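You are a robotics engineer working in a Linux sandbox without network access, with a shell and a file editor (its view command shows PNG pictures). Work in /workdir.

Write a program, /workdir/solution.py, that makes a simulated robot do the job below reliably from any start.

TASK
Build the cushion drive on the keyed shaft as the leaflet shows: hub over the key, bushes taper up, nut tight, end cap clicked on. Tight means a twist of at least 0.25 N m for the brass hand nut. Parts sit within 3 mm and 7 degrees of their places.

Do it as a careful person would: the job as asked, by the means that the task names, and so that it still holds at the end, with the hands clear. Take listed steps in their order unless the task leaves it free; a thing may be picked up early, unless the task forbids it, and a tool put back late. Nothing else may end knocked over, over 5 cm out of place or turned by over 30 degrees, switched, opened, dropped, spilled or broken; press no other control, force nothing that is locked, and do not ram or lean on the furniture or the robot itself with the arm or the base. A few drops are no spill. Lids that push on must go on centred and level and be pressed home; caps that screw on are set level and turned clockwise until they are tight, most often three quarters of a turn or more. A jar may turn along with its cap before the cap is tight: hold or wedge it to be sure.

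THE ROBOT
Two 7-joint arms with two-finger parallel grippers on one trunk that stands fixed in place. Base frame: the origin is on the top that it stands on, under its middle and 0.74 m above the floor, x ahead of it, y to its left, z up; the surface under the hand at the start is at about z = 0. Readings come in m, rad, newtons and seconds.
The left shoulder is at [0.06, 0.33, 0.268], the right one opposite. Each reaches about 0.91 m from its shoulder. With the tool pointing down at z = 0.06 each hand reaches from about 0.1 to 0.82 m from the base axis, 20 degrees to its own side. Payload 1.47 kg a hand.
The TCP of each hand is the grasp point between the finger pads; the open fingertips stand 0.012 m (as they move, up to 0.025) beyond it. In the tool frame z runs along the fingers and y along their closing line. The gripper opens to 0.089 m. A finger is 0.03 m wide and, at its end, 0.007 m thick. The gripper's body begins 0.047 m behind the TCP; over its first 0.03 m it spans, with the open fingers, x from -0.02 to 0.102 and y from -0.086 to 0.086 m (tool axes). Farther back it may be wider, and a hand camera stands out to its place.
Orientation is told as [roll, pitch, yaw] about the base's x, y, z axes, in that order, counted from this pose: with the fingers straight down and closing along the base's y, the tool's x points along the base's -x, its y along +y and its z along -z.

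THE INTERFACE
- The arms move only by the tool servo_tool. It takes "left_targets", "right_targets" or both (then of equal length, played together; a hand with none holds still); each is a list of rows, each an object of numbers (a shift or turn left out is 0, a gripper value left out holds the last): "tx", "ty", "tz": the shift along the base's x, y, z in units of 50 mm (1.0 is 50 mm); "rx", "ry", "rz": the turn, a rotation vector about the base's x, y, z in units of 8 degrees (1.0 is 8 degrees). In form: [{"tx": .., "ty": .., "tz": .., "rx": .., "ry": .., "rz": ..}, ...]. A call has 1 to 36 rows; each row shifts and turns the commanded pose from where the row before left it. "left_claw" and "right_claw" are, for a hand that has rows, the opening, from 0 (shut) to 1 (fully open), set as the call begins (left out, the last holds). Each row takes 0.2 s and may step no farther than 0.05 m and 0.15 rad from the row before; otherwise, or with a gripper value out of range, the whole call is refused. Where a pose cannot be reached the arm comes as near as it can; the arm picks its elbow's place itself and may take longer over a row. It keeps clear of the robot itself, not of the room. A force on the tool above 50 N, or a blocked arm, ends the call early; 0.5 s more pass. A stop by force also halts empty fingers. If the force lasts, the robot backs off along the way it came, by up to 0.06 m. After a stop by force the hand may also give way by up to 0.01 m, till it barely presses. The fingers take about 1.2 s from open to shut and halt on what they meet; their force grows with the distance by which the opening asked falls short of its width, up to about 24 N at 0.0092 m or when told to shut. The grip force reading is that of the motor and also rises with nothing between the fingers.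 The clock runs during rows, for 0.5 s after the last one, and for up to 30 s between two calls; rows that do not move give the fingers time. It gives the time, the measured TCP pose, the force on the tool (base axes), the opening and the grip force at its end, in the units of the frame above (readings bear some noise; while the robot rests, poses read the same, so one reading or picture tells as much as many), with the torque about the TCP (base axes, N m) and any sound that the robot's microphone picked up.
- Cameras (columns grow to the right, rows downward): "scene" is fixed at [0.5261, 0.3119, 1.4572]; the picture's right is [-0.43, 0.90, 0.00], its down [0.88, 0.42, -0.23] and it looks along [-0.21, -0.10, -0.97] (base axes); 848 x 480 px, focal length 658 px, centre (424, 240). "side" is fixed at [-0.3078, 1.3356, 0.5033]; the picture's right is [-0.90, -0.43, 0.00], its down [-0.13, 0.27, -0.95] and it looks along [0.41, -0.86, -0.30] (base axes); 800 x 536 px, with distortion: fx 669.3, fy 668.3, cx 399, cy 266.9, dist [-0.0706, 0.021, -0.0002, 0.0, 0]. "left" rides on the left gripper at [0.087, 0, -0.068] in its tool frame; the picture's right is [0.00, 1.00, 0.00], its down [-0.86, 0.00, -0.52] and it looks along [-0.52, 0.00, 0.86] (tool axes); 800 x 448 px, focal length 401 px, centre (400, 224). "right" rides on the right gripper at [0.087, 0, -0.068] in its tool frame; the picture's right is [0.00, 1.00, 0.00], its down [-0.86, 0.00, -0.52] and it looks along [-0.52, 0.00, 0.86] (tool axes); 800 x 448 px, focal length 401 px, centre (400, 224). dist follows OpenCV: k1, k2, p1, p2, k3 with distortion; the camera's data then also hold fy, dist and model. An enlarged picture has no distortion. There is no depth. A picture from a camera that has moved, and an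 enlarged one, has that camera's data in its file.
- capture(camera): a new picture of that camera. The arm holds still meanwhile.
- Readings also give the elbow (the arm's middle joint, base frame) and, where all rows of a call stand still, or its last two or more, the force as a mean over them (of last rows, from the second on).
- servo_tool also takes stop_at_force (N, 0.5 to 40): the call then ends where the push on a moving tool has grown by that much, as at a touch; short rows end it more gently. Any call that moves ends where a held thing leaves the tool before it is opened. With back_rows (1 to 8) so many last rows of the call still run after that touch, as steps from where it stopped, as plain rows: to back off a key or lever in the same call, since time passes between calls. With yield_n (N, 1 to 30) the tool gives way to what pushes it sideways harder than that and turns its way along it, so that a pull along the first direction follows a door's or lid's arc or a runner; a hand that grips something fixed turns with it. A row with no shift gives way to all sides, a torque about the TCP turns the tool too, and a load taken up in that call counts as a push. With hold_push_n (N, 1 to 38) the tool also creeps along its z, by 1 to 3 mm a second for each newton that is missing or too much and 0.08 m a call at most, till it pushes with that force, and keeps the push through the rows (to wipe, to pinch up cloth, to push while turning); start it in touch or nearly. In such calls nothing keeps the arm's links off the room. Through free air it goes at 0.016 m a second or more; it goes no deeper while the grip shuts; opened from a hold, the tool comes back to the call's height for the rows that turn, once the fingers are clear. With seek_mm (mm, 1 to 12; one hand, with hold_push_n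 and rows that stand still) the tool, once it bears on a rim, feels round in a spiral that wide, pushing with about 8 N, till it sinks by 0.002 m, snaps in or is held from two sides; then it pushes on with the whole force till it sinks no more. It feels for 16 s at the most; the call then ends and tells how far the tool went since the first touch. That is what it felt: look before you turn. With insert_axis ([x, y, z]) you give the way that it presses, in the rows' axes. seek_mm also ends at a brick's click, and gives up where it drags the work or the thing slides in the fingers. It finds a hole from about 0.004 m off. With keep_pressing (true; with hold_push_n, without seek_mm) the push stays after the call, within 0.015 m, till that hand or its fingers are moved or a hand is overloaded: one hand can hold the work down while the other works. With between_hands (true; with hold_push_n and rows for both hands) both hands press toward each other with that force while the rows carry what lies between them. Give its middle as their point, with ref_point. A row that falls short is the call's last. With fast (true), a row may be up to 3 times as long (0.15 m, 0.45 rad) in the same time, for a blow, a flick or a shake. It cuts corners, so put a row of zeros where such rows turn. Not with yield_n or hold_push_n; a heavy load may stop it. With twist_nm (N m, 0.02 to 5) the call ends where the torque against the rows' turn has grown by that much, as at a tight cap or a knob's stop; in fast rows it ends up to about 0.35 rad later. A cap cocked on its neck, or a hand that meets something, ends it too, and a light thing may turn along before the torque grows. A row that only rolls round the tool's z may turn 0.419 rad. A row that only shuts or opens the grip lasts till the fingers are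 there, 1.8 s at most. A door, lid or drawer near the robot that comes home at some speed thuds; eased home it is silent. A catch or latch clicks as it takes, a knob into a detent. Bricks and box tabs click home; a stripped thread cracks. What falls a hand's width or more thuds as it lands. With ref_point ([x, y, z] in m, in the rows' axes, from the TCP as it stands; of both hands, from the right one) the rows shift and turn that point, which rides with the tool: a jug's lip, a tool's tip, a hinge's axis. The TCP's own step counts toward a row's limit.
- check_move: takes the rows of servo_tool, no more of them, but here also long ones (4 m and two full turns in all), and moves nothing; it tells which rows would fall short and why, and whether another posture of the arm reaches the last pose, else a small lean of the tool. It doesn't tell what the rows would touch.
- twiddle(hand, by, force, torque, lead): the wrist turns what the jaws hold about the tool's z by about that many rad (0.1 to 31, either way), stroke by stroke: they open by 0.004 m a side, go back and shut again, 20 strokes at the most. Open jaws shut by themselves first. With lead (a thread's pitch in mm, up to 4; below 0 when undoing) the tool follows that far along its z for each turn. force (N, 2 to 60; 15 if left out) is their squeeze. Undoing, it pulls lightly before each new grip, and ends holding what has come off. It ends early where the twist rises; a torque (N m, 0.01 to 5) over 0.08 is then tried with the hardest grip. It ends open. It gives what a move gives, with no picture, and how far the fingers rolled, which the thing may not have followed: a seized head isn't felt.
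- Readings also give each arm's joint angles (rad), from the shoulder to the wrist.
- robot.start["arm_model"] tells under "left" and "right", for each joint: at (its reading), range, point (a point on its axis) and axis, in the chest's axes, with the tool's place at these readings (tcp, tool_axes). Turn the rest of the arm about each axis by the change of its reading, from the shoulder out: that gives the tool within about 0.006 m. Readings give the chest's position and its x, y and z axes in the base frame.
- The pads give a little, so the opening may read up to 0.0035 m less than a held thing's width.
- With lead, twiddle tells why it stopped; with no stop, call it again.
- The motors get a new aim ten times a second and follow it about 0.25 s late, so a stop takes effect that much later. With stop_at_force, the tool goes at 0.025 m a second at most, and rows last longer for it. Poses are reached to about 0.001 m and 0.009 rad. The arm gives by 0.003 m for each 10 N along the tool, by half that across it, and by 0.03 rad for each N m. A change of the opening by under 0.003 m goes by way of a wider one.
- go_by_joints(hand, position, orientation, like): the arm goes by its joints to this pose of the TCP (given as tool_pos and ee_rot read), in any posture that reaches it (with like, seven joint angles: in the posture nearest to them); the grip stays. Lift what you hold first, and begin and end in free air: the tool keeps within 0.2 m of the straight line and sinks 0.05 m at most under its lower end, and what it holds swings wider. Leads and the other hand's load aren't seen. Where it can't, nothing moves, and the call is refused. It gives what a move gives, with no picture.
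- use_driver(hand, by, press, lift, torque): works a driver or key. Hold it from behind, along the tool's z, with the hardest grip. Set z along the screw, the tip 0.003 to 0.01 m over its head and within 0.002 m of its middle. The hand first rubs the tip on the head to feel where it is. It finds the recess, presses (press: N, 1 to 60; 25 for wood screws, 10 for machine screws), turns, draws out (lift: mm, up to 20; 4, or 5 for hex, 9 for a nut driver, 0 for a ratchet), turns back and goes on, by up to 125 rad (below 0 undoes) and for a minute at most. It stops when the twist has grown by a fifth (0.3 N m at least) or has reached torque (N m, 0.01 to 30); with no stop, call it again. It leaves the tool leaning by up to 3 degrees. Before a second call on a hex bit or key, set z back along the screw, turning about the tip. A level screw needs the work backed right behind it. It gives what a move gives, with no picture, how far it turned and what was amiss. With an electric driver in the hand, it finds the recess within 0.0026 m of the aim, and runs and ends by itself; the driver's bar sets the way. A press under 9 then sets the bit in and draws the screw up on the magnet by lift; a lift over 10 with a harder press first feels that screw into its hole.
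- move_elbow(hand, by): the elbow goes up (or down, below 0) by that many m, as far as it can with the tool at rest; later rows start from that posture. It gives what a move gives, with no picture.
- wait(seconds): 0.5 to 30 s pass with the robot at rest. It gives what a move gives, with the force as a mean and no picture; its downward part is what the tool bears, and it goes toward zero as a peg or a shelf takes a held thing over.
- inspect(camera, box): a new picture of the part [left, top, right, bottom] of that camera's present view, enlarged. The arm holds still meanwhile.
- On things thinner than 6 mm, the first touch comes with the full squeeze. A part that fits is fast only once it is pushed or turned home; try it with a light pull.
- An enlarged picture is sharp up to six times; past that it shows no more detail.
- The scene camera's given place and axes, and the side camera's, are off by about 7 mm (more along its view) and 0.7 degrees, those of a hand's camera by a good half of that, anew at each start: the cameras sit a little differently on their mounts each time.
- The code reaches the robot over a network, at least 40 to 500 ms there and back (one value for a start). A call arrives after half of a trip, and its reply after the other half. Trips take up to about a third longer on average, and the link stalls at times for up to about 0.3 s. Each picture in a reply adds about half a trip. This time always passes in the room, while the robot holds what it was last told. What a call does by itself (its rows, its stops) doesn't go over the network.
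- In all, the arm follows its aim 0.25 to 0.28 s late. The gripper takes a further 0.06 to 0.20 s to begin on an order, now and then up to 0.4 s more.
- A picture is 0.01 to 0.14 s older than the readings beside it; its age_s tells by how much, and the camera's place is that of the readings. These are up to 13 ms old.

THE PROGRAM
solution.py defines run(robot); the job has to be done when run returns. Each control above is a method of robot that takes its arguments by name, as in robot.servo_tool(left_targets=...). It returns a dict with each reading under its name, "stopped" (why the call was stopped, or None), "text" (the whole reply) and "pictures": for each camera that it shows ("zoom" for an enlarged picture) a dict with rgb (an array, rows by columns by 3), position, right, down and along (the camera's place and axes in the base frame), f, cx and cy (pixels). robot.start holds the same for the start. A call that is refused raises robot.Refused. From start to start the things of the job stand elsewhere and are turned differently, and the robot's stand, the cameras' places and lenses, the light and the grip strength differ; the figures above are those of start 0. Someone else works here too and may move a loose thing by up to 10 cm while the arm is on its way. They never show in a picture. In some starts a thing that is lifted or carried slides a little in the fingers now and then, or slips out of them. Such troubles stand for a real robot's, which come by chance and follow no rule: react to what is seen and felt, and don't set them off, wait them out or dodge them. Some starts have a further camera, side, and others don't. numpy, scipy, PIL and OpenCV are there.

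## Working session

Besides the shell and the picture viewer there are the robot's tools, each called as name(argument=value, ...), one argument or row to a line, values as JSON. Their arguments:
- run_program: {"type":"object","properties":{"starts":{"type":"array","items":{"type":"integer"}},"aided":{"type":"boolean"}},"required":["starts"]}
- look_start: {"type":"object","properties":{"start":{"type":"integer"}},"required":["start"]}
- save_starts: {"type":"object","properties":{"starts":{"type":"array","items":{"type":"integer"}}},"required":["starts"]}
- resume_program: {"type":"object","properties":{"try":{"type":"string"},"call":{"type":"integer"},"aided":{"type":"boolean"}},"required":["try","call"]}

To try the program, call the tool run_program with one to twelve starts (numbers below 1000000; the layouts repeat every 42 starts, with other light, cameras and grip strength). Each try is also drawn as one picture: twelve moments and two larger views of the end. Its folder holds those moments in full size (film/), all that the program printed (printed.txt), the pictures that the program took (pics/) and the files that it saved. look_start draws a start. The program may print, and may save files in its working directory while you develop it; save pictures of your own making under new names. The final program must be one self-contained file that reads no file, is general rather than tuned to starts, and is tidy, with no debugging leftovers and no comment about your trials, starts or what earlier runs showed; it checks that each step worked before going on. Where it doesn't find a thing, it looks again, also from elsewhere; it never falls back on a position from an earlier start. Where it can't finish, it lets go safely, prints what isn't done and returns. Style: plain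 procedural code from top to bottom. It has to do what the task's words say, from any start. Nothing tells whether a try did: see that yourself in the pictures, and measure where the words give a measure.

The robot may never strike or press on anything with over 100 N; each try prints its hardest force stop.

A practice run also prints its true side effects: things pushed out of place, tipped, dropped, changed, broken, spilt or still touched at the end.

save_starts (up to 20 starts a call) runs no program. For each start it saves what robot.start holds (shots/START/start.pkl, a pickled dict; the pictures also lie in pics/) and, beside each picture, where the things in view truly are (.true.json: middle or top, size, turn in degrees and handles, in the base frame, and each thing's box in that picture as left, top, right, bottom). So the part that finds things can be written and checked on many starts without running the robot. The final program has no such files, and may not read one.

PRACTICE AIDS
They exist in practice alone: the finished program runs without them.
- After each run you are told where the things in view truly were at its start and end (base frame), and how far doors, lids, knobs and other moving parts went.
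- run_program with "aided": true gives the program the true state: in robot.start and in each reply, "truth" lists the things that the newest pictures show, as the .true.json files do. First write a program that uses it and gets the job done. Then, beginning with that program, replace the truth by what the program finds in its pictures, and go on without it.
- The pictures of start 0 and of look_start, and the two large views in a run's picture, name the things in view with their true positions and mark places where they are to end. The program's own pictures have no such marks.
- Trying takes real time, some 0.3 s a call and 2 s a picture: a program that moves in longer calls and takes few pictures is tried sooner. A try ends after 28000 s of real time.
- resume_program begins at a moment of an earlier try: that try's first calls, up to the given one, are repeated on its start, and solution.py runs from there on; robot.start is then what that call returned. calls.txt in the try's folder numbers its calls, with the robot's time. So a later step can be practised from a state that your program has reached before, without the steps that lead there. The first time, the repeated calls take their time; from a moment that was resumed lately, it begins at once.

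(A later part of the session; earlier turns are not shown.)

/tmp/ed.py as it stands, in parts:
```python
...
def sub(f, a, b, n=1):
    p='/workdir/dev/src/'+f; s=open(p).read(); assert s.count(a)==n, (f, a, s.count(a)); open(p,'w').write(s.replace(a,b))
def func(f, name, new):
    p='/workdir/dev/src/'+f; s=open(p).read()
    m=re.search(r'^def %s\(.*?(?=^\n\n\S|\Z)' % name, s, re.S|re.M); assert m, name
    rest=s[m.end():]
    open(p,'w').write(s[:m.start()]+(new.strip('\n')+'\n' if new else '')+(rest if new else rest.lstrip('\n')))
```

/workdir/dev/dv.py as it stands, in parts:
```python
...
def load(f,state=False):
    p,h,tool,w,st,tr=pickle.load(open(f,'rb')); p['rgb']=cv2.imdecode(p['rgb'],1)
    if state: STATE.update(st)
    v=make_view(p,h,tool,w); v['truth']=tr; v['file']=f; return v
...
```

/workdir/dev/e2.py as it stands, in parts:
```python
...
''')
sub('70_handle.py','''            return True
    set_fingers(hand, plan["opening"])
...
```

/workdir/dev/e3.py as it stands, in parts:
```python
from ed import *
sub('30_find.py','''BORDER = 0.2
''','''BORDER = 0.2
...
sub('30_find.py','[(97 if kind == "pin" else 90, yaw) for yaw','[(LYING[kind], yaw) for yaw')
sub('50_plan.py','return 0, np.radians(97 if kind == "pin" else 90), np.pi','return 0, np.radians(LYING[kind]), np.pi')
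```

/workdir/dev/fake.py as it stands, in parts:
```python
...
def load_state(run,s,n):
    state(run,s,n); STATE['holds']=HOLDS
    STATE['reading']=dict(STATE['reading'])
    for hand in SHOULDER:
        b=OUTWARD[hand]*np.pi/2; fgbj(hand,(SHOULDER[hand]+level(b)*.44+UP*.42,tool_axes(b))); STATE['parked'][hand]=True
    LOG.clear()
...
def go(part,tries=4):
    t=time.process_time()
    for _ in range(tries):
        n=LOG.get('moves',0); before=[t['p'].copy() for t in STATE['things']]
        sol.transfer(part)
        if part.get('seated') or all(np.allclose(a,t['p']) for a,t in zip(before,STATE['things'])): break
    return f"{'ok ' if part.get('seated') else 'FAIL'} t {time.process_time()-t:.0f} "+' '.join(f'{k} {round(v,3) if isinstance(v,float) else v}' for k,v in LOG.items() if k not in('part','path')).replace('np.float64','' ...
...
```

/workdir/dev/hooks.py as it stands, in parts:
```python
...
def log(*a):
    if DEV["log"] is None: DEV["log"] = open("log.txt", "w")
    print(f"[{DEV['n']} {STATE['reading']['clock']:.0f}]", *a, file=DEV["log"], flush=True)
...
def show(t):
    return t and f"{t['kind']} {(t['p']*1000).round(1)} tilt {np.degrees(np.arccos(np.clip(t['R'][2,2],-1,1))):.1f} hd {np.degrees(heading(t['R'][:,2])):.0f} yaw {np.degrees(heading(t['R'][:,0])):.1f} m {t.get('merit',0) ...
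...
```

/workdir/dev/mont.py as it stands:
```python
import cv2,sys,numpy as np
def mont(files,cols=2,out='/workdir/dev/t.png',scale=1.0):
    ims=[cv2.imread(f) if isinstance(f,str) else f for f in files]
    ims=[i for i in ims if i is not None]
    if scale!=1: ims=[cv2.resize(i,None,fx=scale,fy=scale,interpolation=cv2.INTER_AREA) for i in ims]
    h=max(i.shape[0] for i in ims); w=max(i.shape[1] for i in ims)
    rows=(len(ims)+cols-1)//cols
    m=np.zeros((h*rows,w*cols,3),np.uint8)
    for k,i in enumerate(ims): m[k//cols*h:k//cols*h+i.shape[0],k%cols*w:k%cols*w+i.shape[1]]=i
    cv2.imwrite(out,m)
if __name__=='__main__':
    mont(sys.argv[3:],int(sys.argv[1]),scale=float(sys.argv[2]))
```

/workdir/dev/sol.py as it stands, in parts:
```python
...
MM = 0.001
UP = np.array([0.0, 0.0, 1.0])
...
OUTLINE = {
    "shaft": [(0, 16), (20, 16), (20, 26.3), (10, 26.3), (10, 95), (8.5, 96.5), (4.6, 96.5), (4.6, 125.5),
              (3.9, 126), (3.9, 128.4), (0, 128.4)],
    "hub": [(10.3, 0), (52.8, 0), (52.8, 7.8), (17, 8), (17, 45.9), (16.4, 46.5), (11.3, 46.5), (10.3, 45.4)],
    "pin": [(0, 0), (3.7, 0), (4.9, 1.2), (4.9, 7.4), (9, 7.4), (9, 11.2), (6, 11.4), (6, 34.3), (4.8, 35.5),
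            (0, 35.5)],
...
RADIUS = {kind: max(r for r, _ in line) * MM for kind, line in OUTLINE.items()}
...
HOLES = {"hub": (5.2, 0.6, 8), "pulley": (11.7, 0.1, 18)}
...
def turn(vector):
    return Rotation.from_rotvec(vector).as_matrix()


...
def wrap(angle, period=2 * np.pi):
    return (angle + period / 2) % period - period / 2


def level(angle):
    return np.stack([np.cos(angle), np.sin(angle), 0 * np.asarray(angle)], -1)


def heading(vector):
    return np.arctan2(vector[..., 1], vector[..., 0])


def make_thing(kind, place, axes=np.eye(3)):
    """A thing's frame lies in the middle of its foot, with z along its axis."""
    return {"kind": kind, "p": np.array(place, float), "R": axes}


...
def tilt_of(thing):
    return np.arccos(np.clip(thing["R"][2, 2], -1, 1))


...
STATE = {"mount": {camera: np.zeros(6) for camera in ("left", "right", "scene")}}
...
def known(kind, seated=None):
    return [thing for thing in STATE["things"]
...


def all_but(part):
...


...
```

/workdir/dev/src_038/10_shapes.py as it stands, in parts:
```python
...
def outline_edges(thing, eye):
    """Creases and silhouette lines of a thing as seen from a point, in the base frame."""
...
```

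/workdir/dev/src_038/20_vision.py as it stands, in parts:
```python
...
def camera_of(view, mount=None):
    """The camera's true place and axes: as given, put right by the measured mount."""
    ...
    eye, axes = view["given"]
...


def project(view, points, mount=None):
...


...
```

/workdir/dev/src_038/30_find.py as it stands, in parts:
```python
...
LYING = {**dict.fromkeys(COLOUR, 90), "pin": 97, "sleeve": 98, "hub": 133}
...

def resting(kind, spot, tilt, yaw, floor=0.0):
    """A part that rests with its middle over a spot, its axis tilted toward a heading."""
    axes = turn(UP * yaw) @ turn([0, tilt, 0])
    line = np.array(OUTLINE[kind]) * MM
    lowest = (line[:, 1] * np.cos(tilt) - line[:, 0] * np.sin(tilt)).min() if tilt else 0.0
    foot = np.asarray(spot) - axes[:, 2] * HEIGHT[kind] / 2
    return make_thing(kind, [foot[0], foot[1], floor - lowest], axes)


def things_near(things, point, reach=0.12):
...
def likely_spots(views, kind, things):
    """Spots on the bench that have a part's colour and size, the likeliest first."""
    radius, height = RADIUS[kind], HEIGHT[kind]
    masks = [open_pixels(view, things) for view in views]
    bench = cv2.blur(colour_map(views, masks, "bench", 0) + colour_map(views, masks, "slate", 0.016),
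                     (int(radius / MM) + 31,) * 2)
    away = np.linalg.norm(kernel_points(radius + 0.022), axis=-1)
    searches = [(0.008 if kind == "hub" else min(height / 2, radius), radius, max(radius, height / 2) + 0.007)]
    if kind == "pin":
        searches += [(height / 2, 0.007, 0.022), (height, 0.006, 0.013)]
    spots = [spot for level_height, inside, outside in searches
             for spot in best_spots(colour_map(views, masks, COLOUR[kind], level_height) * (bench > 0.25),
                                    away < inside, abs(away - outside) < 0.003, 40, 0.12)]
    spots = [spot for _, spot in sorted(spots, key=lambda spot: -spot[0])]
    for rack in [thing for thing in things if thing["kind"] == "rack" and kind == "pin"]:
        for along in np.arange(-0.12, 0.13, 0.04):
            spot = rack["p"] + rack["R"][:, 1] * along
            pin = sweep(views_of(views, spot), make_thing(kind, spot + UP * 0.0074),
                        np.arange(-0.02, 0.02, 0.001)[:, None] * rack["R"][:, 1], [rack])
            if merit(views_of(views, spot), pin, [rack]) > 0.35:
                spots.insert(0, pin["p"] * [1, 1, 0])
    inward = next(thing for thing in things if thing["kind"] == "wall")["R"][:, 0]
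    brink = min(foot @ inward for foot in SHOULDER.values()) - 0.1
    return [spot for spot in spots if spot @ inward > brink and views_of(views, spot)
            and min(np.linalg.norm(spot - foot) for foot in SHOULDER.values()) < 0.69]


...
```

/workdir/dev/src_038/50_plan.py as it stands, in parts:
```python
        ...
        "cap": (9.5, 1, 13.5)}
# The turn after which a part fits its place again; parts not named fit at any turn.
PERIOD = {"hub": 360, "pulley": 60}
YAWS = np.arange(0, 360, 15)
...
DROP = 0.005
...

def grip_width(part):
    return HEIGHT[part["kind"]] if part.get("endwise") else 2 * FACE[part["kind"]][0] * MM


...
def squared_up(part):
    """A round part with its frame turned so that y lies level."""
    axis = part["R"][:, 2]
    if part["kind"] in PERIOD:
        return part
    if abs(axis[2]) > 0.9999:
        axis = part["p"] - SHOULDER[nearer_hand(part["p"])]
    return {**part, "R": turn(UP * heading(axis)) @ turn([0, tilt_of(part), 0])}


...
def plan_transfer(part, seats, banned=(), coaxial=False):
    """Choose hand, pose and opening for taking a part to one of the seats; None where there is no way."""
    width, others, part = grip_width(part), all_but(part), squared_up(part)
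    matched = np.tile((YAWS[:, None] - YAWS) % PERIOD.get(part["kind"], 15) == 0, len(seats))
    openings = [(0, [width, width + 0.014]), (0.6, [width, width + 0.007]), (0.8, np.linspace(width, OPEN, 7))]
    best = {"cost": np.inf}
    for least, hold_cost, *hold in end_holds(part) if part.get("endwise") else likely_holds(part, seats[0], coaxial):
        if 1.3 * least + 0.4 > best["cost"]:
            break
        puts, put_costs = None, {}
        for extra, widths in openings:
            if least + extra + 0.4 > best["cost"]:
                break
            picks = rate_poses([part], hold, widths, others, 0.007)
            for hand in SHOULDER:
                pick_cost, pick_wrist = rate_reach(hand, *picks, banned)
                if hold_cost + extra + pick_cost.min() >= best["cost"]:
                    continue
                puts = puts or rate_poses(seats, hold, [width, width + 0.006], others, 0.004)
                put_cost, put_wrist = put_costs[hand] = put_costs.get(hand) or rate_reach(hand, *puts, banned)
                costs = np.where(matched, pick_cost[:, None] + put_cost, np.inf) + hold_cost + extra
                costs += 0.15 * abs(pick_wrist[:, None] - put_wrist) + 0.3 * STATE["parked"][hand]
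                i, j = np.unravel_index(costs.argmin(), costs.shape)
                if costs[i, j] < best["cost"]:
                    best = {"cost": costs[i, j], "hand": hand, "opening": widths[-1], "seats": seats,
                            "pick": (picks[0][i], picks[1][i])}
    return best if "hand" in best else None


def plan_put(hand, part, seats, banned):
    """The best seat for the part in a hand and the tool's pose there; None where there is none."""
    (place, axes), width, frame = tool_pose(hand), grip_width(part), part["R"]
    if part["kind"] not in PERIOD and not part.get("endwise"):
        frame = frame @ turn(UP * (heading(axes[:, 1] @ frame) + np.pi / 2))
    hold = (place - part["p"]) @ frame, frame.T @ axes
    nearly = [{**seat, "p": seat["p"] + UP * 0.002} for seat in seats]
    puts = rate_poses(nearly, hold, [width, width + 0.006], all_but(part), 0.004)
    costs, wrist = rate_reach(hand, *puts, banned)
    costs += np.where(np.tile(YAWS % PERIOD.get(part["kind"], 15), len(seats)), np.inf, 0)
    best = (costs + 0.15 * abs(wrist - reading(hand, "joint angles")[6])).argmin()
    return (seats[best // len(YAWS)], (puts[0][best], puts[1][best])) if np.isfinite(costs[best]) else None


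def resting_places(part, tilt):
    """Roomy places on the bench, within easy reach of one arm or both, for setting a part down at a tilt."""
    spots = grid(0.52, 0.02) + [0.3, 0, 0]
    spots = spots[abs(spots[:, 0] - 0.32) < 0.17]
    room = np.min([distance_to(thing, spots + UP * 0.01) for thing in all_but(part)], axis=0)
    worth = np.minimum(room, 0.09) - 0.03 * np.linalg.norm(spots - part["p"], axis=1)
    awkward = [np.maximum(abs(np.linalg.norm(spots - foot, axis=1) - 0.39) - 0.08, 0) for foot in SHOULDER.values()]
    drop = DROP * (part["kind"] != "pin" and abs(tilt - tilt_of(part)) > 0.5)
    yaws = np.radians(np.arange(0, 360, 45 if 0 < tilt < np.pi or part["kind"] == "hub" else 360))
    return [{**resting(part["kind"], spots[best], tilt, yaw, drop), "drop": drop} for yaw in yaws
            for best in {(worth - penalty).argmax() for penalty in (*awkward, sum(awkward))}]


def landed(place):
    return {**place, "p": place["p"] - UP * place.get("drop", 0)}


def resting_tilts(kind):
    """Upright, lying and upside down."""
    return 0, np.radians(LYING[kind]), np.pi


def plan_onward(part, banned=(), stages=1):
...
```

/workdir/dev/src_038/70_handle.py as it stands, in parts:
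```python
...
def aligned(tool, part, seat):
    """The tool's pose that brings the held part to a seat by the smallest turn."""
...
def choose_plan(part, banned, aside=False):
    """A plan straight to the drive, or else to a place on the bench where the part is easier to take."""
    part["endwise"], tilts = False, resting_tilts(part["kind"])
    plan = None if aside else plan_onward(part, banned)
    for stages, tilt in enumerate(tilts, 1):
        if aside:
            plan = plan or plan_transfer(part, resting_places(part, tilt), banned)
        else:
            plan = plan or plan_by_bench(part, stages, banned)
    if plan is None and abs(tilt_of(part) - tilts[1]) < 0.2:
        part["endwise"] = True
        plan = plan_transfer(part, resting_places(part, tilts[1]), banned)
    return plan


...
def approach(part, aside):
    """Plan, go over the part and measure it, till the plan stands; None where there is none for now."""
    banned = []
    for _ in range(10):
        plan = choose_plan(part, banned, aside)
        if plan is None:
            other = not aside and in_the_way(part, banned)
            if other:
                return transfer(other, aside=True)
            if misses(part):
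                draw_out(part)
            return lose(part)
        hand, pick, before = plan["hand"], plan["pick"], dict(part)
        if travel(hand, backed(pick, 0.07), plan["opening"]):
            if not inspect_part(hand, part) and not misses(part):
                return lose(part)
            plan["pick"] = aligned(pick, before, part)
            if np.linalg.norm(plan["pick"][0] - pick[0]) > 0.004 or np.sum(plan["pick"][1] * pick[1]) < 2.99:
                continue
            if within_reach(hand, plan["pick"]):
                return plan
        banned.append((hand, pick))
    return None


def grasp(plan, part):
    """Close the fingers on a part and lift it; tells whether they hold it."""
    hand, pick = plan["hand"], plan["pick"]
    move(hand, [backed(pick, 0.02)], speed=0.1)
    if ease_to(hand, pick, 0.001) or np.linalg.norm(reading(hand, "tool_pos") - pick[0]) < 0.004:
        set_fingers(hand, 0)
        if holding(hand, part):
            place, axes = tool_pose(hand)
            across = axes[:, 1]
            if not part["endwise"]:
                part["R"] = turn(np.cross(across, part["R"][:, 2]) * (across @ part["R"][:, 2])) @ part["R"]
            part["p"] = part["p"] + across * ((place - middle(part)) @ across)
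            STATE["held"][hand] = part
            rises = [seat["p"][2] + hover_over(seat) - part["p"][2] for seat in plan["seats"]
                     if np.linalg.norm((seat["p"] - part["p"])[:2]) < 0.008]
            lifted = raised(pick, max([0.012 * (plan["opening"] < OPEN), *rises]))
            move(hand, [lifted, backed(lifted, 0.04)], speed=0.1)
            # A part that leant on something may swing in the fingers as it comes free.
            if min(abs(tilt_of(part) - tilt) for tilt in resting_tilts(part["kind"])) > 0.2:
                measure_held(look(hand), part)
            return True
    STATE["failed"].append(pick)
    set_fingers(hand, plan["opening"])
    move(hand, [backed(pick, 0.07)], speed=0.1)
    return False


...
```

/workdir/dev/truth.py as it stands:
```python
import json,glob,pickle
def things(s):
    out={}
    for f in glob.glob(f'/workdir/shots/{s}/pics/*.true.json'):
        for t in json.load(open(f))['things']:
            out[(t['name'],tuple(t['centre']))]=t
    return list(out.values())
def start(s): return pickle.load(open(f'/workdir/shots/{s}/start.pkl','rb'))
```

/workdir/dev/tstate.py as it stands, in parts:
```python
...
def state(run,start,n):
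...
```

```bash
cd /workdir/dev; cat > e11.py <<'EOF'
from ed import *
func('30_find.py','resting','''
def resting(kind, spot, tilt, yaw, floor=0.0):
    """A part that rests over a spot, its axis tilted toward a heading."""
    radii, heights = np.array(OUTLINE[kind]).T * MM
    lowest = (heights * np.cos(tilt) - radii * np.sin(tilt)).min() if tilt else 0.0
    along = heights * np.sin(tilt) + np.outer([-1, 1], radii) * np.cos(tilt)
    foot = spot - level(yaw) * (along.min() + along.max()) / 2
    return make_thing(kind, [foot[0], foot[1], floor - lowest], turn(UP * yaw) @ turn([0, tilt, 0]))
''')
sub('30_find.py','''        searches += [(height / 2, 0.007, 0.022), (height, 0.006, 0.013)]
''','''        searches += [(height / 2, 0.007, 0.022), (height, 0.006, 0.013)]
    if kind == "hub":
        searches += [(0.04, 0.042, 0.062)]
''')
sub('50_plan.py','''def grip_width(part):''','''def period(seat):
    """The turn in degrees after which a part fits a seat again; 0 where it fits at any turn."""
    return PERIOD.get(seat["kind"], 0) * seat.get("seated", False)


def grip_width(part):''')
sub('50_plan.py','''# The turn after which a part fits its place again; parts not named fit at any turn.
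''','')
sub('50_plan.py','''    """A round part with its frame turned so that y lies level."""
    axis = part["R"][:, 2]
    if part["kind"] in PERIOD:
        return part
''','''    """A part with its frame turned so that y lies level."""
    axis = part["R"][:, 2]
''')
sub('50_plan.py','''    width, others, part = grip_width(part), all_but(part), squared_up(part)
    matched = np.tile((YAWS[:, None] - YAWS) % PERIOD.get(part["kind"], 15) == 0, len(seats))
''','''    width, others, part = grip_width(part), all_but(part), part if period(seats[0]) else squared_up(part)
    matched = np.tile((YAWS[:, None] - YAWS) % (period(seats[0]) or 15) == 0, len(seats))
''')
sub('50_plan.py','''    if part["kind"] not in PERIOD and not part.get("endwise"):''','''    if not period(seats[0]) and not part.get("endwise"):''')
sub('50_plan.py','''np.tile(YAWS % PERIOD.get(part["kind"], 15), len(seats))''','''np.tile(YAWS % (period(seats[0]) or 15), len(seats))''')
sub('50_plan.py','''    drop = DROP * (part["kind"] != "pin" and abs(tilt - tilt_of(part)) > 0.5)
    yaws = np.radians(np.arange(0, 360, 45 if 0 < tilt < np.pi or part["kind"] == "hub" else 360))
''','''    drop = DROP * (part["kind"] not in ("pin", *HOLES) and abs(tilt - tilt_of(part)) > 0.5)
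    yaws = np.radians(np.arange(0, 360, 45 if 0 < tilt < np.pi else 360))
''')
func('50_plan.py','landed','''
def landed(place):
    """Where a part comes to rest that is let go at a place; a wheel that stands aslant on its rim falls flat."""
    kind, axis = place["kind"], place["R"][:, 2]
    if kind in HOLES and tilt_of(place) > 0.1:
        foot = place["p"] * [1, 1, 0] - level(heading(axis)) * RADIUS[kind] * (1 - axis[2])
        return {**place, "p": foot, "R": np.eye(3)}
    return {**place, "p": place["p"] - UP * place.get("drop", 0)}
''')
func('50_plan.py','resting_tilts','''
def resting_tilts(kind):
    """The tilts at which a part is set down: upright, lying and upside down; a wheel only so that it ends upright."""
    return np.radians([0, 22, 42] if kind in HOLES else [0, LYING[kind], 180])
''')
sub('70_handle.py','''    if part["kind"] in PERIOD:
        twist = heading(seat["R"][:, 0]) - heading(rotation @ part["R"][:, 0])
        rotation = turn(UP * wrap(twist, np.radians(PERIOD[part["kind"]]))) @ rotation''','''    if period(seat):
        twist = heading(seat["R"][:, 0]) - heading(rotation @ part["R"][:, 0])
        rotation = turn(UP * wrap(twist, np.radians(period(seat)))) @ rotation''')
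sub('70_handle.py','''    if plan is None and abs(tilt_of(part) - tilts[1]) < 0.2:''','''    if plan is None and part["kind"] not in HOLES and abs(tilt_of(part) - tilts[1]) < 0.2:''')
sub('70_handle.py','''            plan["pick"] = aligned(pick, before, part)
''','''            plan["pick"] = aligned(pick, before, {**part, "seated": "seated" in plan["seats"][0]})
''')
sub('70_handle.py','''            # A part that leant on something may swing in the fingers as it comes free.
            if min(abs(tilt_of(part) - tilt) for tilt in resting_tilts(part["kind"])) > 0.2:''','''            # A part that stood aslant may swing in the fingers as it comes free.
            if abs(wrap(tilt_of(part), np.pi / 2)) > 0.2:''')
EOF
python3 e11.py; ./build.sh; grep -n "move left\|move right" ../runs/037_start262/log.txt | sed -n 30,50p | cut -c1-160
cat > thub2.py <<'EOF'
from fake import *
import sol
def show_plan(f):
    def g(part,*a,**k):
        t=time.process_time(); r=f(part,*a,**k)
        print('   plan',f'{time.process_time()-t:.0f}s',r and (r['hand'],round(r['cost'],2),r['opening'],round(np.degrees(np.arccos(-r['pick'][1][2,2]))),show(r['seats'][0])),flush=True); return r
    return g
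sol.choose_plan=show_plan(sol.choose_plan)
for a in sys.argv[1:]:
    s,n=a.split(':'); load_state('038',s,n); STATE['misses']=[]; STATE['failed']=[]; h=known('hub')[0]; print(s,n,show(h)); print(go(h),flush=True)
EOF
python3 thub2.py 38:377 12:423 27:251 27:269
```

```text
115:[103 205] move right [ 0.359 -0.168  0.1  ] ok err [-0.7 -0.6 -0.2] [ 2. -2. -2.] F [ 0.1  0.  -0.8] w 0.0118 {'speed': 0.15} 
119:[106 208] move right [ 0.358 -0.167  0.084] ok err [ 0.2 -0.7 -0.9] [ 4. -4.  0.] F [ 0.1 -0.5 -0.2] w 0.0118 {'stop_at_force': 7} 
120:[107 209] move right [ 0.358 -0.166  0.085] ok err [-0.4 -0.5 -0.6] [ 4. -4.  0.] F [ 0.4 -0.8  0.1] w 0.0118 {'stop_at_force': 7} 
121:[108 210] move right [ 0.358 -0.167  0.084] ok err [-1.  -0.4 -0.4] [ 4. -4.  0.] F [ 0.1  0.3 -0.1] w 0.0118 {'stop_at_force': 7} 
122:[109 210] move right [ 0.359 -0.167  0.084] ok err [ 0.3 -0.7 -0.4] [ 4. -4.  0.] F [1.  0.5 0.6] w 0.0118 {'stop_at_force': 7} 
124:[110 212] move right [ 0.359 -0.167  0.07 ] SHORT err [-0.3 -0.   7.7] [ 4. -4.  0.] F [ 0.2 -0.7 -1. ] w 0.0118 {'stop_at_force': 8} 
126:[111 229] move right [ 0.358 -0.167  0.078] ok err [ 0.   1.2 -5.5] [-4.  1. 14.] F [-2.7 -1.1  8.6] w 0.0118 {'hold_push_n': 10, 'seek_mm': 2, 'insert_axis
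128:[112 231] move right [ 0.358 -0.166  0.073] ok err [-0.8 -0.9 -0.4] [ 1. -1. -7.] F [0.7 0.2 0.1] w 0.0315 {'width': np.float64(0.032)} 
129:[113 232] move right [ 0.358 -0.166  0.148] ok err [-0.5 -0.9  0.8] [ 2. -2. -7.] F [ 1.2 -0.2 -0.3] w 0.0315 {'speed': 0.1} 
134:[116 235] move right [ 0.358 -0.166  0.21 ] ok err [-0.6 -0.5  0.7] [  4.  -5. -12.] F [ 0.1 -0.4 -0.6] w 0.0315  
136:[118 239] move right [ 0.421 -0.282  0.115] ok err [ 0.6 -0.4 -1.1] [ 0.  2. -5.] F [ 0.2 -0.7 -0.1] w 0.0255 {'width': 0.026000000000000002} 
139:[122 242] move right [ 0.421 -0.282  0.065] ok err [-0.6 -0.6 -0.6] [ 0.  2. -5.] F [ 0.2 -0.2  0.3] w 0.0255 {'speed': 0.1} 
140:[123 243] move right [ 0.421 -0.282  0.045] ok err [-0.5 -0.8  0.1] [ 0.  2. -5.] F [0.6 0.8 0.9] w 0.0255 {'stop_at_force': 7} 
141:[124 245] move right [ 0.421 -0.282  0.045] ok err [-0.4 -0.8  0.4] [ 0. -0. -5.] F [-0.3 -0.5 -0.1] w 0.0115 {'width': 0} 
142:[125 246] move right [ 0.421 -0.282  0.097] ok err [-0.4 -0.3 -0.4] [ 0.  2. -4.] F [ 0.2  0.  -0.6] w 0.0115 {'speed': 0.1} 
144:[126 252] move right [ 0.328 -0.138  0.101] ok err [-1.2  0.7 -0.7] [-3. -3.  0.] F [ 0.3 -0.3  0.6] w 0.0115 {'speed': 0.15} 
148:[129 255] move right [ 0.329 -0.138  0.085] ok err [-0.9  0.3 -0.1] [-3. -5.  2.] F [ 0.  -0.1 -0.1] w 0.0115 {'stop_at_force': 7} 
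149:[130 256] move right [ 0.33  -0.138  0.085] ok err [-1.2 -0.6 -0.4] [-3. -5.  0.] F [0.2 0.5 0.2] w 0.0115 {'stop_at_force': 7} 
150:[131 256] move right [ 0.33  -0.137  0.085] ok err [-1.4 -0.1 -0.6] [-3. -5.  0.] F [ 0.4  0.5 -0.6] w 0.0115 {'stop_at_force': 7} 
151:[132 257] move right [ 0.33  -0.137  0.085] ok err [-1.  -0.6 -1.1] [-3. -5.  0.] F [-0.1 -0.3  0.4] w 0.0115 {'stop_at_force': 7} 
153:[133 259] move right [ 0.33  -0.137  0.072] SHORT err [-0.1 -0.   2.3] [-3. -3. -0.] F [-0.3 -0.8  0.5] w 0.0115 {'stop_at_force': 8} 
38 377 hub [295.3 225.4  43.9] tilt 133.0 hd -95 yaw 73.8 m 0.62
   plan 22s ('left', np.float64(3.14), 0.048, 33, 'hub [317.4 500.   35.3] tilt 42.0 hd 0 yaw 0.0 m 0.00')
   plan 0s ('left', np.float64(0.73), 0.048, 0, 'hub [299.5  49.8  27.7] tilt 0.0 hd 0 yaw 180.0 m 0.00')
ok  t 26 n 2 tway 1.2 gap ((0.0055), 'shaft', 0.01) arm 0.075 len 0.948 over 0.054
12 423 hub [339.2 316.7  43.9] tilt 133.0 hd -60 yaw 61.1 m 0.56
   plan 27s ('left', np.float64(3.79), 0.048, 53, 'hub [398.5   0.   19.8] tilt 22.0 hd 0 yaw 0.0 m 0.00')
   plan 0s ('left', np.float64(0.96), 0.048, 0, 'hub [300.2 150.3  27.7] tilt 0.0 hd 0 yaw -180.0 m 0.00')
ok  t 31 n 2 tway 0.9 gap ((0.0032), 'bush', 0.01) arm 0.075 len 0.625 over 0.041
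27 251 hub [ 38.9 121.2  43.9] tilt 133.0 hd -29 yaw 57.3 m 0.59
   plan 32s ('left', np.float64(3.54), 0.048, 53, 'hub [158.5 120.   19.8] tilt 22.0 hd 0 yaw 0.0 m 0.00')
   plan 2s ('left', np.float64(1.2), 0.048, 0, 'hub [299.6  50.7  27.7] tilt 0.0 hd 0 yaw -180.0 m 0.00')
ok  t 38 n 2 tway 1.1 gap ((0.0055), 'shaft', 0.01) arm 0.075 len 0.426 over 0.042
27 269 hub [ 46.4 141.3  43.9] tilt 133.0 hd -50 yaw 112.4 m 0.55
   plan 1s None
   plan 1s None
FAIL t 2 n 1 lost True
```

```bash
cd /workdir/dev; (timeout 560 python3 tfind.py 038 38 5 1 > tf_a.txt 2>&1 &) ; timeout 560 python3 tfind.py 038 22 27 12 30 > tf_b.txt 2>&1; cat tf_a.txt tf_b.txt
```

```text
038 1 89 3/3 3s hub [356.7 107.4 16. ] tilt 0.0 hd -45 yaw -150.5 m 0.54 None err 2.9 | old m 0.54
038 1 114 3/3 3s hub [357. 98. 16.] tilt 0.0 hd -169 yaw -173.7 m 0.59 None err 1.1 | old m 0.59
038 1 139 3/3 27s hub [348.5 94.1 21.9] tilt 9.5 hd 73 yaw -174.8 m 0.57 None err 0.7 | old m 0.57
038 1 165 6/20 159s hub [-37.6 -91.4 8.5] tilt 33.3 hd -178 yaw -148.3 m 0.51 None err 422.1 | old m 0.29
038 1 233 6/20 121s hub [ -45. -105.3 2.7] tilt 34.1 hd 180 yaw -121.8 m 0.52 None err 435.8 | old m 0.33
038 1 306 3/3 16s hub [318.6 137. 13.1] tilt 14.1 hd 90 yaw -162.3 m 0.58 None err 0.9 | old m 0.58
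038 38 89 3/3 15s hub [244.6 173.5 9. ] tilt 8.6 hd 90 yaw 82.3 m 0.65 None err 1.0 | old m 0.65
038 38 115 3/3 16s hub [261.7 170. 9.5] tilt 9.1 hd 90 yaw 110.4 m 0.63 None err 0.6 | old m 0.63
038 38 139 3/13 12s hub [289.6 227.2 43.9] tilt 133.0 hd -86 yaw 82.4 m 0.60 None err 0.8 | old m 0.36
038 38 184 3/3 7s hub [289.6 227.1 43.9] tilt 133.0 hd -88 yaw 75.1 m 0.55 None err 1.1 | old m 0.55
038 38 204 3/3 13s hub [285.1 226.7 43.9] tilt 133.0 hd -79 yaw 63.5 m 0.59 None err 0.4 | old m 0.59
038 38 224 3/3 13s hub [286.4 226. 43.9] tilt 133.0 hd -79 yaw 62.9 m 0.56 None err 0.9 | old m 0.56
038 38 246 6/20 37s hub [286.2 225.4 43.9] tilt 133.0 hd -81 yaw 65.8 m 0.61 None err 0.5 | old m 0.58
038 38 319 20/20 57s hub [295.3 225.4 43.9] tilt 133.0 hd -95 yaw 73.8 m 0.62 None err 0.5 | old m 0.62
038 12 89 3/3 24s hub [313.5 292. 16.7] tilt 17.3 hd -17 yaw -138.4 m 0.53 None err 0.1 | old m 0.48
038 12 116 3/3 25s hub [327.5 270. 17.7] tilt 19.5 hd 28 yaw -139.1 m 0.53 None err 0.8 | old m 0.52
038 12 143 3/3 24s hub [339.1 270.1 16.9] tilt 17.8 hd 29 yaw -171.9 m 0.53 None err 1.2 | old m 0.53
038 12 169 3/20 96s hub [339.1 318.2 43.9] tilt 133.0 hd -60 yaw 65.3 m 0.50 None err 0.7 | old m None
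038 12 231 3/3 58s hub [338.9 317.3 43.9] tilt 133.0 hd -62 yaw 62.8 m 0.46 None err 1.8 | old m 0.54
038 12 251 3/3 32s hub [339.1 317.7 43.9] tilt 133.0 hd -61 yaw 60.9 m 0.56 None err 1.2 | old m 0.56
038 12 271 3/3 31s hub [339. 317.6 43.9] tilt 133.0 hd -61 yaw 60.9 m 0.56 None err 0.4 | old m 0.56
038 12 291 20/20 106s hub [339. 317.2 43.9] tilt 133.0 hd -61 yaw 60.8 m 0.55 None err 0.7 | old m 0.55
038 12 365 20/20 117s hub [339.2 316.6 43.9] tilt 133.0 hd -60 yaw 61.1 m 0.56 None err 1.3 | old m 0.56
```

```bash
cd /workdir/dev; pgrep -af python | head; cat tf_a.txt tf_b.txt | cut -c1-150; diff -rq src src_038
```

```text
038 1 89 3/3 3s hub [356.7 107.4 16. ] tilt 0.0 hd -45 yaw -150.5 m 0.54 None err 2.9 | old m 0.54
038 1 114 3/3 3s hub [357. 98. 16.] tilt 0.0 hd -169 yaw -173.7 m 0.59 None err 1.1 | old m 0.59
038 1 139 3/3 27s hub [348.5 94.1 21.9] tilt 9.5 hd 73 yaw -174.8 m 0.57 None err 0.7 | old m 0.57
038 1 165 6/20 159s hub [-37.6 -91.4 8.5] tilt 33.3 hd -178 yaw -148.3 m 0.51 None err 422.1 | old m 0.29
038 1 233 6/20 121s hub [ -45. -105.3 2.7] tilt 34.1 hd 180 yaw -121.8 m 0.52 None err 435.8 | old m 0.33
038 1 306 3/3 16s hub [318.6 137. 13.1] tilt 14.1 hd 90 yaw -162.3 m 0.58 None err 0.9 | old m 0.58
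038 38 89 3/3 15s hub [244.6 173.5 9. ] tilt 8.6 hd 90 yaw 82.3 m 0.65 None err 1.0 | old m 0.65
038 38 115 3/3 16s hub [261.7 170. 9.5] tilt 9.1 hd 90 yaw 110.4 m 0.63 None err 0.6 | old m 0.63
038 38 139 3/13 12s hub [289.6 227.2 43.9] tilt 133.0 hd -86 yaw 82.4 m 0.60 None err 0.8 | old m 0.36
038 38 184 3/3 7s hub [289.6 227.1 43.9] tilt 133.0 hd -88 yaw 75.1 m 0.55 None err 1.1 | old m 0.55
038 38 204 3/3 13s hub [285.1 226.7 43.9] tilt 133.0 hd -79 yaw 63.5 m 0.59 None err 0.4 | old m 0.59
038 38 224 3/3 13s hub [286.4 226. 43.9] tilt 133.0 hd -79 yaw 62.9 m 0.56 None err 0.9 | old m 0.56
038 38 246 6/20 37s hub [286.2 225.4 43.9] tilt 133.0 hd -81 yaw 65.8 m 0.61 None err 0.5 | old m 0.58
038 38 319 20/20 57s hub [295.3 225.4 43.9] tilt 133.0 hd -95 yaw 73.8 m 0.62 None err 0.5 | old m 0.62
038 12 89 3/3 24s hub [313.5 292. 16.7] tilt 17.3 hd -17 yaw -138.4 m 0.53 None err 0.1 | old m 0.48
038 12 116 3/3 25s hub [327.5 270. 17.7] tilt 19.5 hd 28 yaw -139.1 m 0.53 None err 0.8 | old m 0.52
038 12 143 3/3 24s hub [339.1 270.1 16.9] tilt 17.8 hd 29 yaw -171.9 m 0.53 None err 1.2 | old m 0.53
038 12 169 3/20 96s hub [339.1 318.2 43.9] tilt 133.0 hd -60 yaw 65.3 m 0.50 None err 0.7 | old m None
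038 12 231 3/3 58s hub [338.9 317.3 43.9] tilt 133.0 hd -62 yaw 62.8 m 0.46 None err 1.8 | old m 0.54
038 12 251 3/3 32s hub [339.1 317.7 43.9] tilt 133.0 hd -61 yaw 60.9 m 0.56 None err 1.2 | old m 0.56
038 12 271 3/3 31s hub [339. 317.6 43.9] tilt 133.0 hd -61 yaw 60.9 m 0.56 None err 0.4 | old m 0.56
038 12 291 20/20 106s hub [339. 317.2 43.9] tilt 133.0 hd -61 yaw 60.8 m 0.55 None err 0.7 | old m 0.55
038 12 365 20/20 117s hub [339.2 316.6 43.9] tilt 133.0 hd -60 yaw 61.1 m 0.56 None err 1.3 | old m 0.56
Files src/30_find.py and src_038/30_find.py differ
Files src/50_plan.py and src_038/50_plan.py differ
Files src/70_handle.py and src_038/70_handle.py differ
```

```bash
cd /workdir/dev; cat dv.py | head -40; grep -n "look" ../runs/038_start1/log.txt | sed -n '/\[165 /,$p' | head -6; cat > t.py <<'EOF'
from tstate import *
state('038','1',165)
ns=[int(l[1:].split()[0]) for l in open('/workdir/runs/038_start1/log.txt') if '] look ' in l]
ns=[n for n in ns if n>=165][:6]
V=[load(f'/workdir/runs/038_start1/v{n:04d}.pkl') for n in ns]
g=make_thing('hub',[-.0376,-.0914,.0085],turn(UP*np.radians(-178))@turn([0,np.radians(33.3),0]))
ims=[]
for v in V:
    im=v['rgb'].copy()
    for p in project(v,outline_edges(g,camera_of(v)[0])[0]): 
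        if abs(p).max()<5000: cv2.circle(im,tuple(p.astype(int)),1,(255,0,0))
    ims.append(im)
im=np.vstack([np.hstack(ims[i:i+2]) for i in (0,2,4)]); cv2.imwrite('t.png',im[...,::-1])
print([ (x['name'],x['centre'],x['tilt']) for x in V[0]['truth'] if 'hub' in x['name']])
EOF
python3 t.py
```

```text
import sys; sys.path.insert(0,'/workdir/dev')
import pickle,numpy as np,cv2,time,glob
from sol import *
import sol
from mont import mont
np.set_printoptions(precision=4,suppress=True,linewidth=170)
def oldview(pic,r,h):
    return make_view(pic,h,(np.array(r[h+'_tool_pos']),Rotation.from_euler('xyz',r[h+'_ee_rot']).as_matrix()@np.diag([-1.,1,-1])),r[h+'_width'])
def draw(view,things,k=1,crop=None,blockers=()):
    im=view['rgb'][:,:,::-1].copy(); o=np.zeros(2)
    if crop is not None:
        c=project(view,middle(things[0]) if things[0]['kind'] in HEIGHT else things[0]['p']); o=np.round(c-crop).astype(int)
        im=cv2.warpAffine(im,np.float32([[1,0,-o[0]],[0,1,-o[1]]]),(2*crop,2*crop))
    im=cv2.resize(im,None,fx=k,fy=k,interpolation=cv2.INTER_CUBIC)
    for t in things:
        _,px,_=visible_edges(view,t,blockers)
        for u in (px-o+.5)*k-.5: cv2.circle(im,tuple(np.round(u*8).astype(int).tolist()),6 if k>1 else 3,(0,255,0),-1,cv2.LINE_AA,3)
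    return im
def load(f,state=False):
    p,h,tool,w,st,tr=pickle.load(open(f,'rb')); p['rgb']=cv2.imdecode(p['rgb'],1)
    if state: STATE.update(st)
    v=make_view(p,h,tool,w); v['truth']=tr; v['file']=f; return v
NAME={'small steel hub':'hub','drive pin':'pin','red rubber bush':'bush','bronze bearing sleeve':'sleeve','blue pulley':'pulley','thick steel washer':'washer'}
def tilt(t): return np.degrees(np.arccos(np.clip(t['R'][2,2],-1,1)))
def show(t):
    return t and f"{t['kind']} {(t['p']*1000).round(1)} tilt {tilt(t):.1f} hd {np.degrees(heading(t['R'][:,2])):.0f} yaw {np.degrees(heading(t['R'][:,0])):.1f} m {t.get('merit',0):.2f}"
178:[165 279] look left
180:[168 283] look left
182:[171 287] look left
185:[174 322] look left
187:[177 326] look left
189:[180 330] look left
[('small steel hub', [0.322, 0.102, 0.072], 53)]
```

View /workdir/dev/t.png

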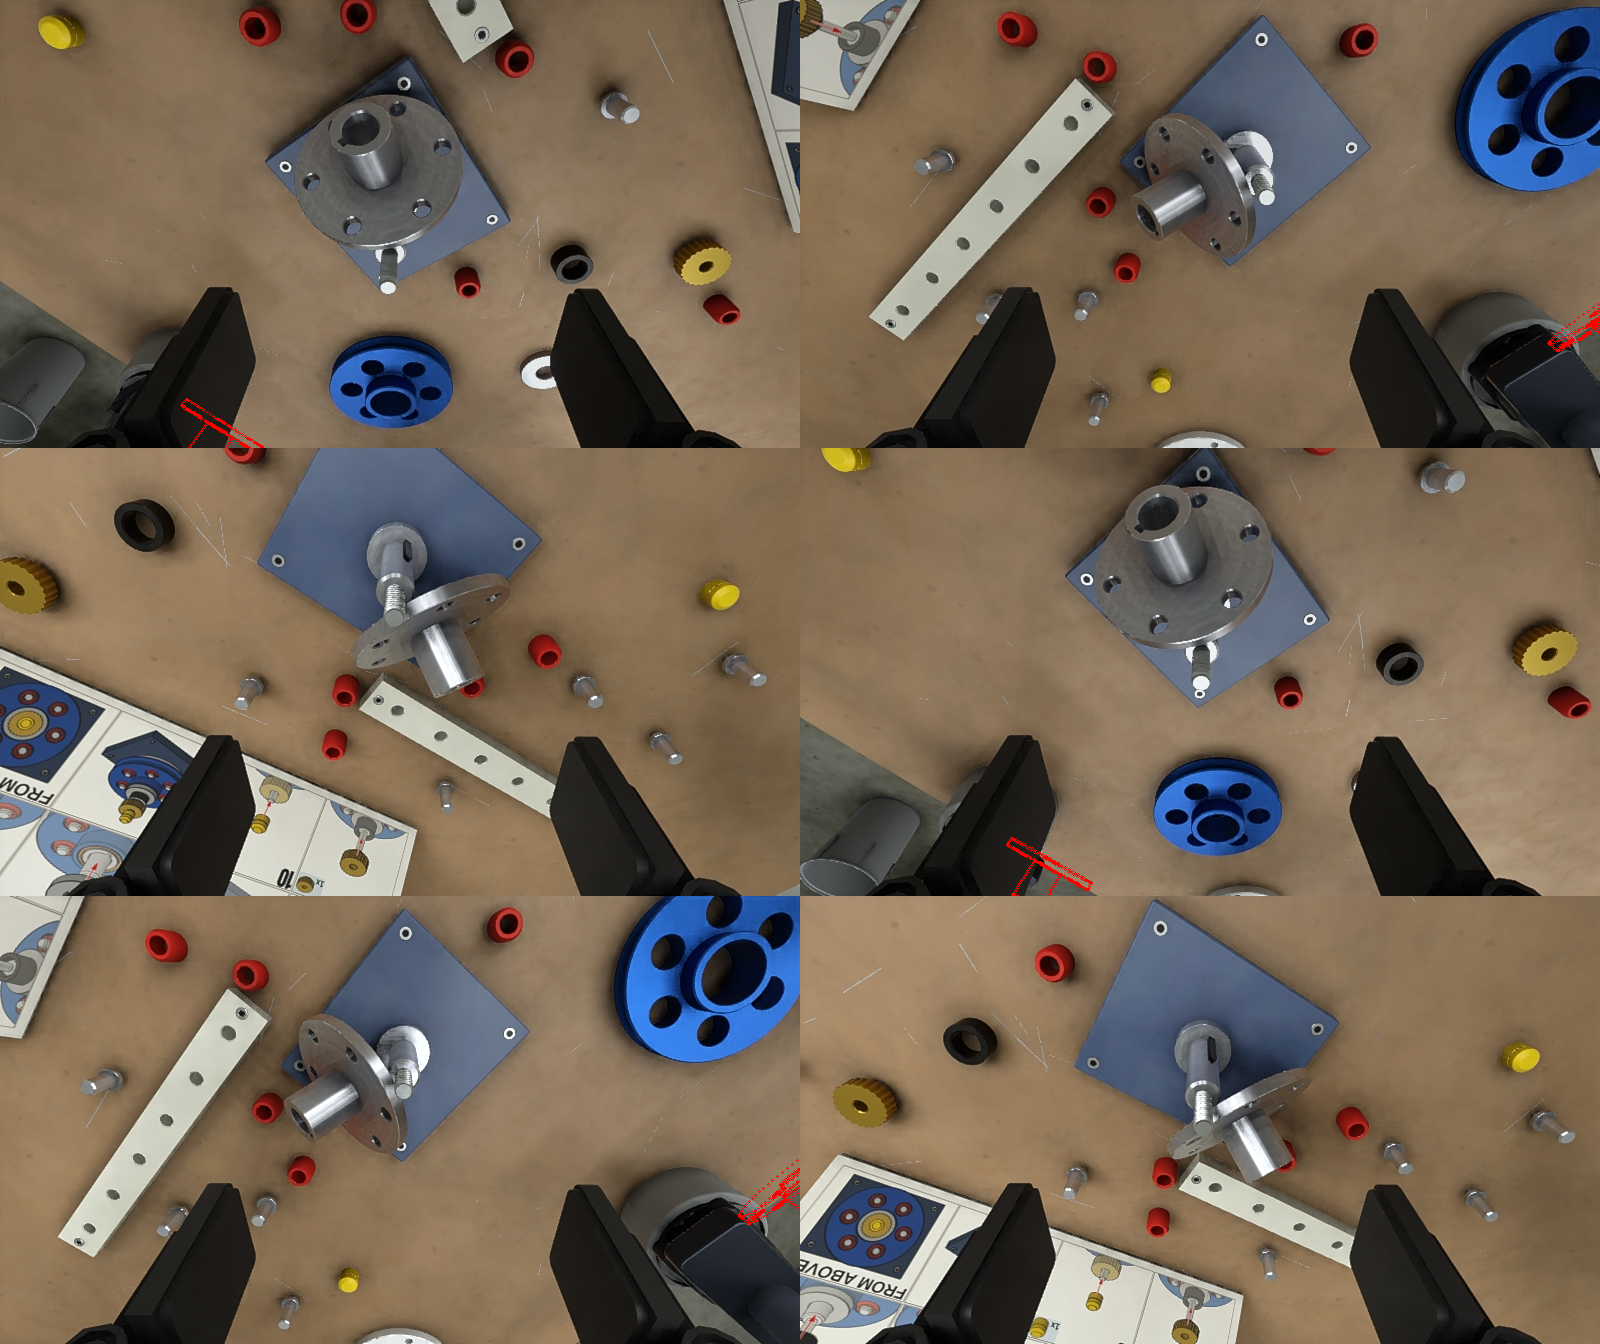

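```bash
cd /workdir/dev; cat src/20_vision.py
```

```text
# ---------------------------------------------------------------- seeing

# What is known so far: newest readings, commanded poses, camera mounts, things on the bench.
STATE = {"mount": {camera: np.zeros(6) for camera in ("left", "right", "scene")}}
RAY_STEPS = np.r_[0.7, 1.4, 2.2, 3.2, 4.5, np.arange(6, 30, 2), np.arange(30, 150, 4)] * MM


def gradients(image):
    """The products of an image's gradients, xx, xy and yy, summed over its channels."""
    image = cv2.GaussianBlur(image, (0, 0), 0.6)
    gx, gy = (np.atleast_3d(cv2.Scharr(image, -1, *order, scale=1 / 32)) for order in ((1, 0), (0, 1)))
    return np.dstack([(gx * gx).sum(2), (gx * gy).sum(2), (gy * gy).sum(2)])


def make_view(picture, hand, tool, width):
    """A picture with its camera, the tool's pose and the colour gradients."""
    lab = cv2.cvtColor(picture["rgb"].astype(np.float32) / 255, cv2.COLOR_RGB2Lab)
    axes = Rotation.from_matrix(np.column_stack([picture[key] for key in ("right", "down", "along")]))
    return {"rgb": picture["rgb"], "hand": hand, "tool": tool, "width": width, "f": picture["f"],
            "centre": np.array([picture["cx"], picture["cy"]]) - 0.5,
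            "given": (np.array(picture["position"]), axes.as_matrix()),
            "tensor": gradients(lab * np.float32([1, 1.6, 1.6]))}


def camera_of(view, mount=None):
    """The camera's true place and axes: as given, put right by the measured mount."""
    mount = STATE["mount"][view["hand"]] if mount is None else mount
    eye, axes = view["given"]
    return eye + axes @ mount[:3], axes @ turn(mount[3:])


def project(view, points, mount=None):
    eye, axes = camera_of(view, mount)
    local = (points - eye) @ axes
    return local[..., :2] / np.maximum(local[..., 2:], 1e-3) * view["f"] + view["centre"]


def in_picture(view, pixels, border=3):
    return np.all((pixels > border) & (pixels < np.array(view["rgb"].shape[1::-1]) - 1 - border), axis=-1)


def sample(image, pixels):
    """The image at pixels of any shape."""
    flat = pixels.reshape(-1, 2).astype(np.float32)
    padded = np.vstack([flat, np.zeros((-len(flat) % 1024, 2), np.float32)]).reshape(-1, 1024, 2)
    values = cv2.remap(image, padded, None, cv2.INTER_LINEAR)
    return values.reshape(-1, *image.shape[2:])[:len(flat)].reshape(*pixels.shape[:-1], *image.shape[2:])


def behind_fingers(view, points):
    place, axes = view["tool"]
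    eye = (camera_of(view)[0] - place) @ axes
    rays = ((points - place) @ axes - eye)[..., None, None, :] + 1e-9
    cuts = (finger_boxes(view["width"] + MM) - eye) / rays
    enter, leave = cuts.min(-2).max(-1), cuts.max(-2).min(-1)
    return np.any((enter < leave) & (enter < 1) & (leave > 0), axis=-1)


def visible(view, points, blockers):
    """Which points the camera sees past the fingers and these things."""
    seen = in_picture(view, project(view, points)) & ~behind_fingers(view, points)
    rays = points[:, None] + unit(camera_of(view)[0] - points)[:, None] * RAY_STEPS[:, None]
    for thing in blockers:
        seen[seen] = distance_to(thing, rays[seen]).min(1) > -0.2 * MM
    return seen


def visible_edges(view, thing, blockers=()):
    """Points of a thing's visible edges, their pixels and their normals in the picture."""
    points, tangents = outline_edges(thing, camera_of(view)[0])
    seen = visible(view, points, [thing, *blockers])
    points, pixels = points[seen], project(view, points[seen])
    along = unit(project(view, points + tangents[seen] * 1e-4) - pixels)
    return points, pixels, along[:, ::-1] * [1, -1]


def edge_strength(view, pixels, normals):
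    """From 0 to 1: how clearly the picture shows an edge with this normal."""
    xx, xy, yy = np.moveaxis(sample(view["tensor"], pixels), -1, 0)
    nx, ny = normals[..., 0], normals[..., 1]
    across = np.maximum(nx * nx * xx + 2 * nx * ny * xy + ny * ny * yy, 0)
    strength = np.maximum(np.sqrt(across) - np.sqrt(np.maximum(xx + yy - across, 0)), 0)
    return strength / (strength + 4)


def match(views, thing, blockers=()):
    """The mean strength of a thing's edges in each view; nan where too little of it is seen."""
    scores = []
    for view in views:
        _, pixels, normals = visible_edges(view, thing, blockers)
        scores.append(edge_strength(view, pixels, normals).mean() if len(pixels) >= 25 else np.nan)
    return np.array(scores)


def sweep(views, thing, shifts, blockers=()):
    """The thing moved by that one of the shifts which lays its edges best on the pictures."""
    total = np.zeros(len(shifts))
    for view in views:
        points, pixels, normals = visible_edges(view, thing, blockers)
        if len(points) >= 25:
            few = slice(None, None, 1 + len(points) // 160)
            total += edge_strength(view, project(view, points[few] + shifts[:, None]), normals[few]).mean(1)
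    return {**thing, "p": thing["p"] + shifts[total.argmax()]}


def grid(reach, step, axes=np.eye(3)[:2]):
    """Shifts over a square or cube along the given axes, the smallest first."""
    ticks = np.arange(-round(reach / step), round(reach / step) + 1) * step
    shifts = np.stack(np.meshgrid(*[ticks] * len(axes)), -1).reshape(-1, len(axes)) @ np.array(axes)
    return shifts[np.argsort(np.linalg.norm(shifts, axis=1), kind="stable")]


def refine(views, thing, play, blockers=(), axes=np.eye(3), widths=(2.5, 1.5, 1.0, 1.0)):
    """Fit a thing's pose to the nearest edges. play: how far it may shift and turn along the axes."""
    offsets = np.arange(-6, 6.01, 0.25)
    play, moved = np.maximum(play, 1e-6), np.zeros(6)
    pivot = middle(thing) if thing["kind"] in OUTLINE else thing["p"]
    for width in widths:
        slopes, errors, weights = [], [], []
        for view in views:
            points, pixels, normals = visible_edges(view, thing, blockers)
            if len(points) < 10:
                continue
            profile = edge_strength(view, pixels[:, None] + offsets[:, None] * normals[:, None], normals[:, None])
            smooth = ndimage.gaussian_filter1d(profile, 2, axis=1, mode="nearest")
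            peaks = (smooth > np.roll(smooth, 1, 1)) & (smooth >= np.roll(smooth, -1, 1)) & (abs(offsets) < 6)
            worth = peaks * profile ** 2 * np.exp(-0.5 * (offsets / width) ** 2)
            motions = [np.tile(a, (len(points), 1)) for a in axes.T] + [np.cross(a, points - pivot) for a in axes.T]
            slopes.append(np.stack([((project(view, points + m * 1e-5) - pixels) * normals).sum(1) / 1e-5
                                    for m in motions], 1))
            errors.append(offsets[worth.argmax(1)])
            weights.append(worth.max(1))
        if not slopes:
            break
        slopes, errors, weights = np.vstack(slopes), np.hstack(errors), np.hstack(weights)
        step = np.zeros(6)
        for _ in range(3):
            weighted = slopes.T * weights / (1 + ((errors - slopes @ step) / (0.7 * width)) ** 2)
            step = np.linalg.solve(weighted @ slopes + np.diag(play ** -2.0), weighted @ errors - moved / play ** 2)
        moved += step
        rotation, shift = turn(axes @ step[3:]), axes @ step[:3]
        thing = {**thing, "p": pivot + shift + rotation @ (thing["p"] - pivot), "R": rotation @ thing["R"]}
        pivot = pivot + shift
    return thing
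```

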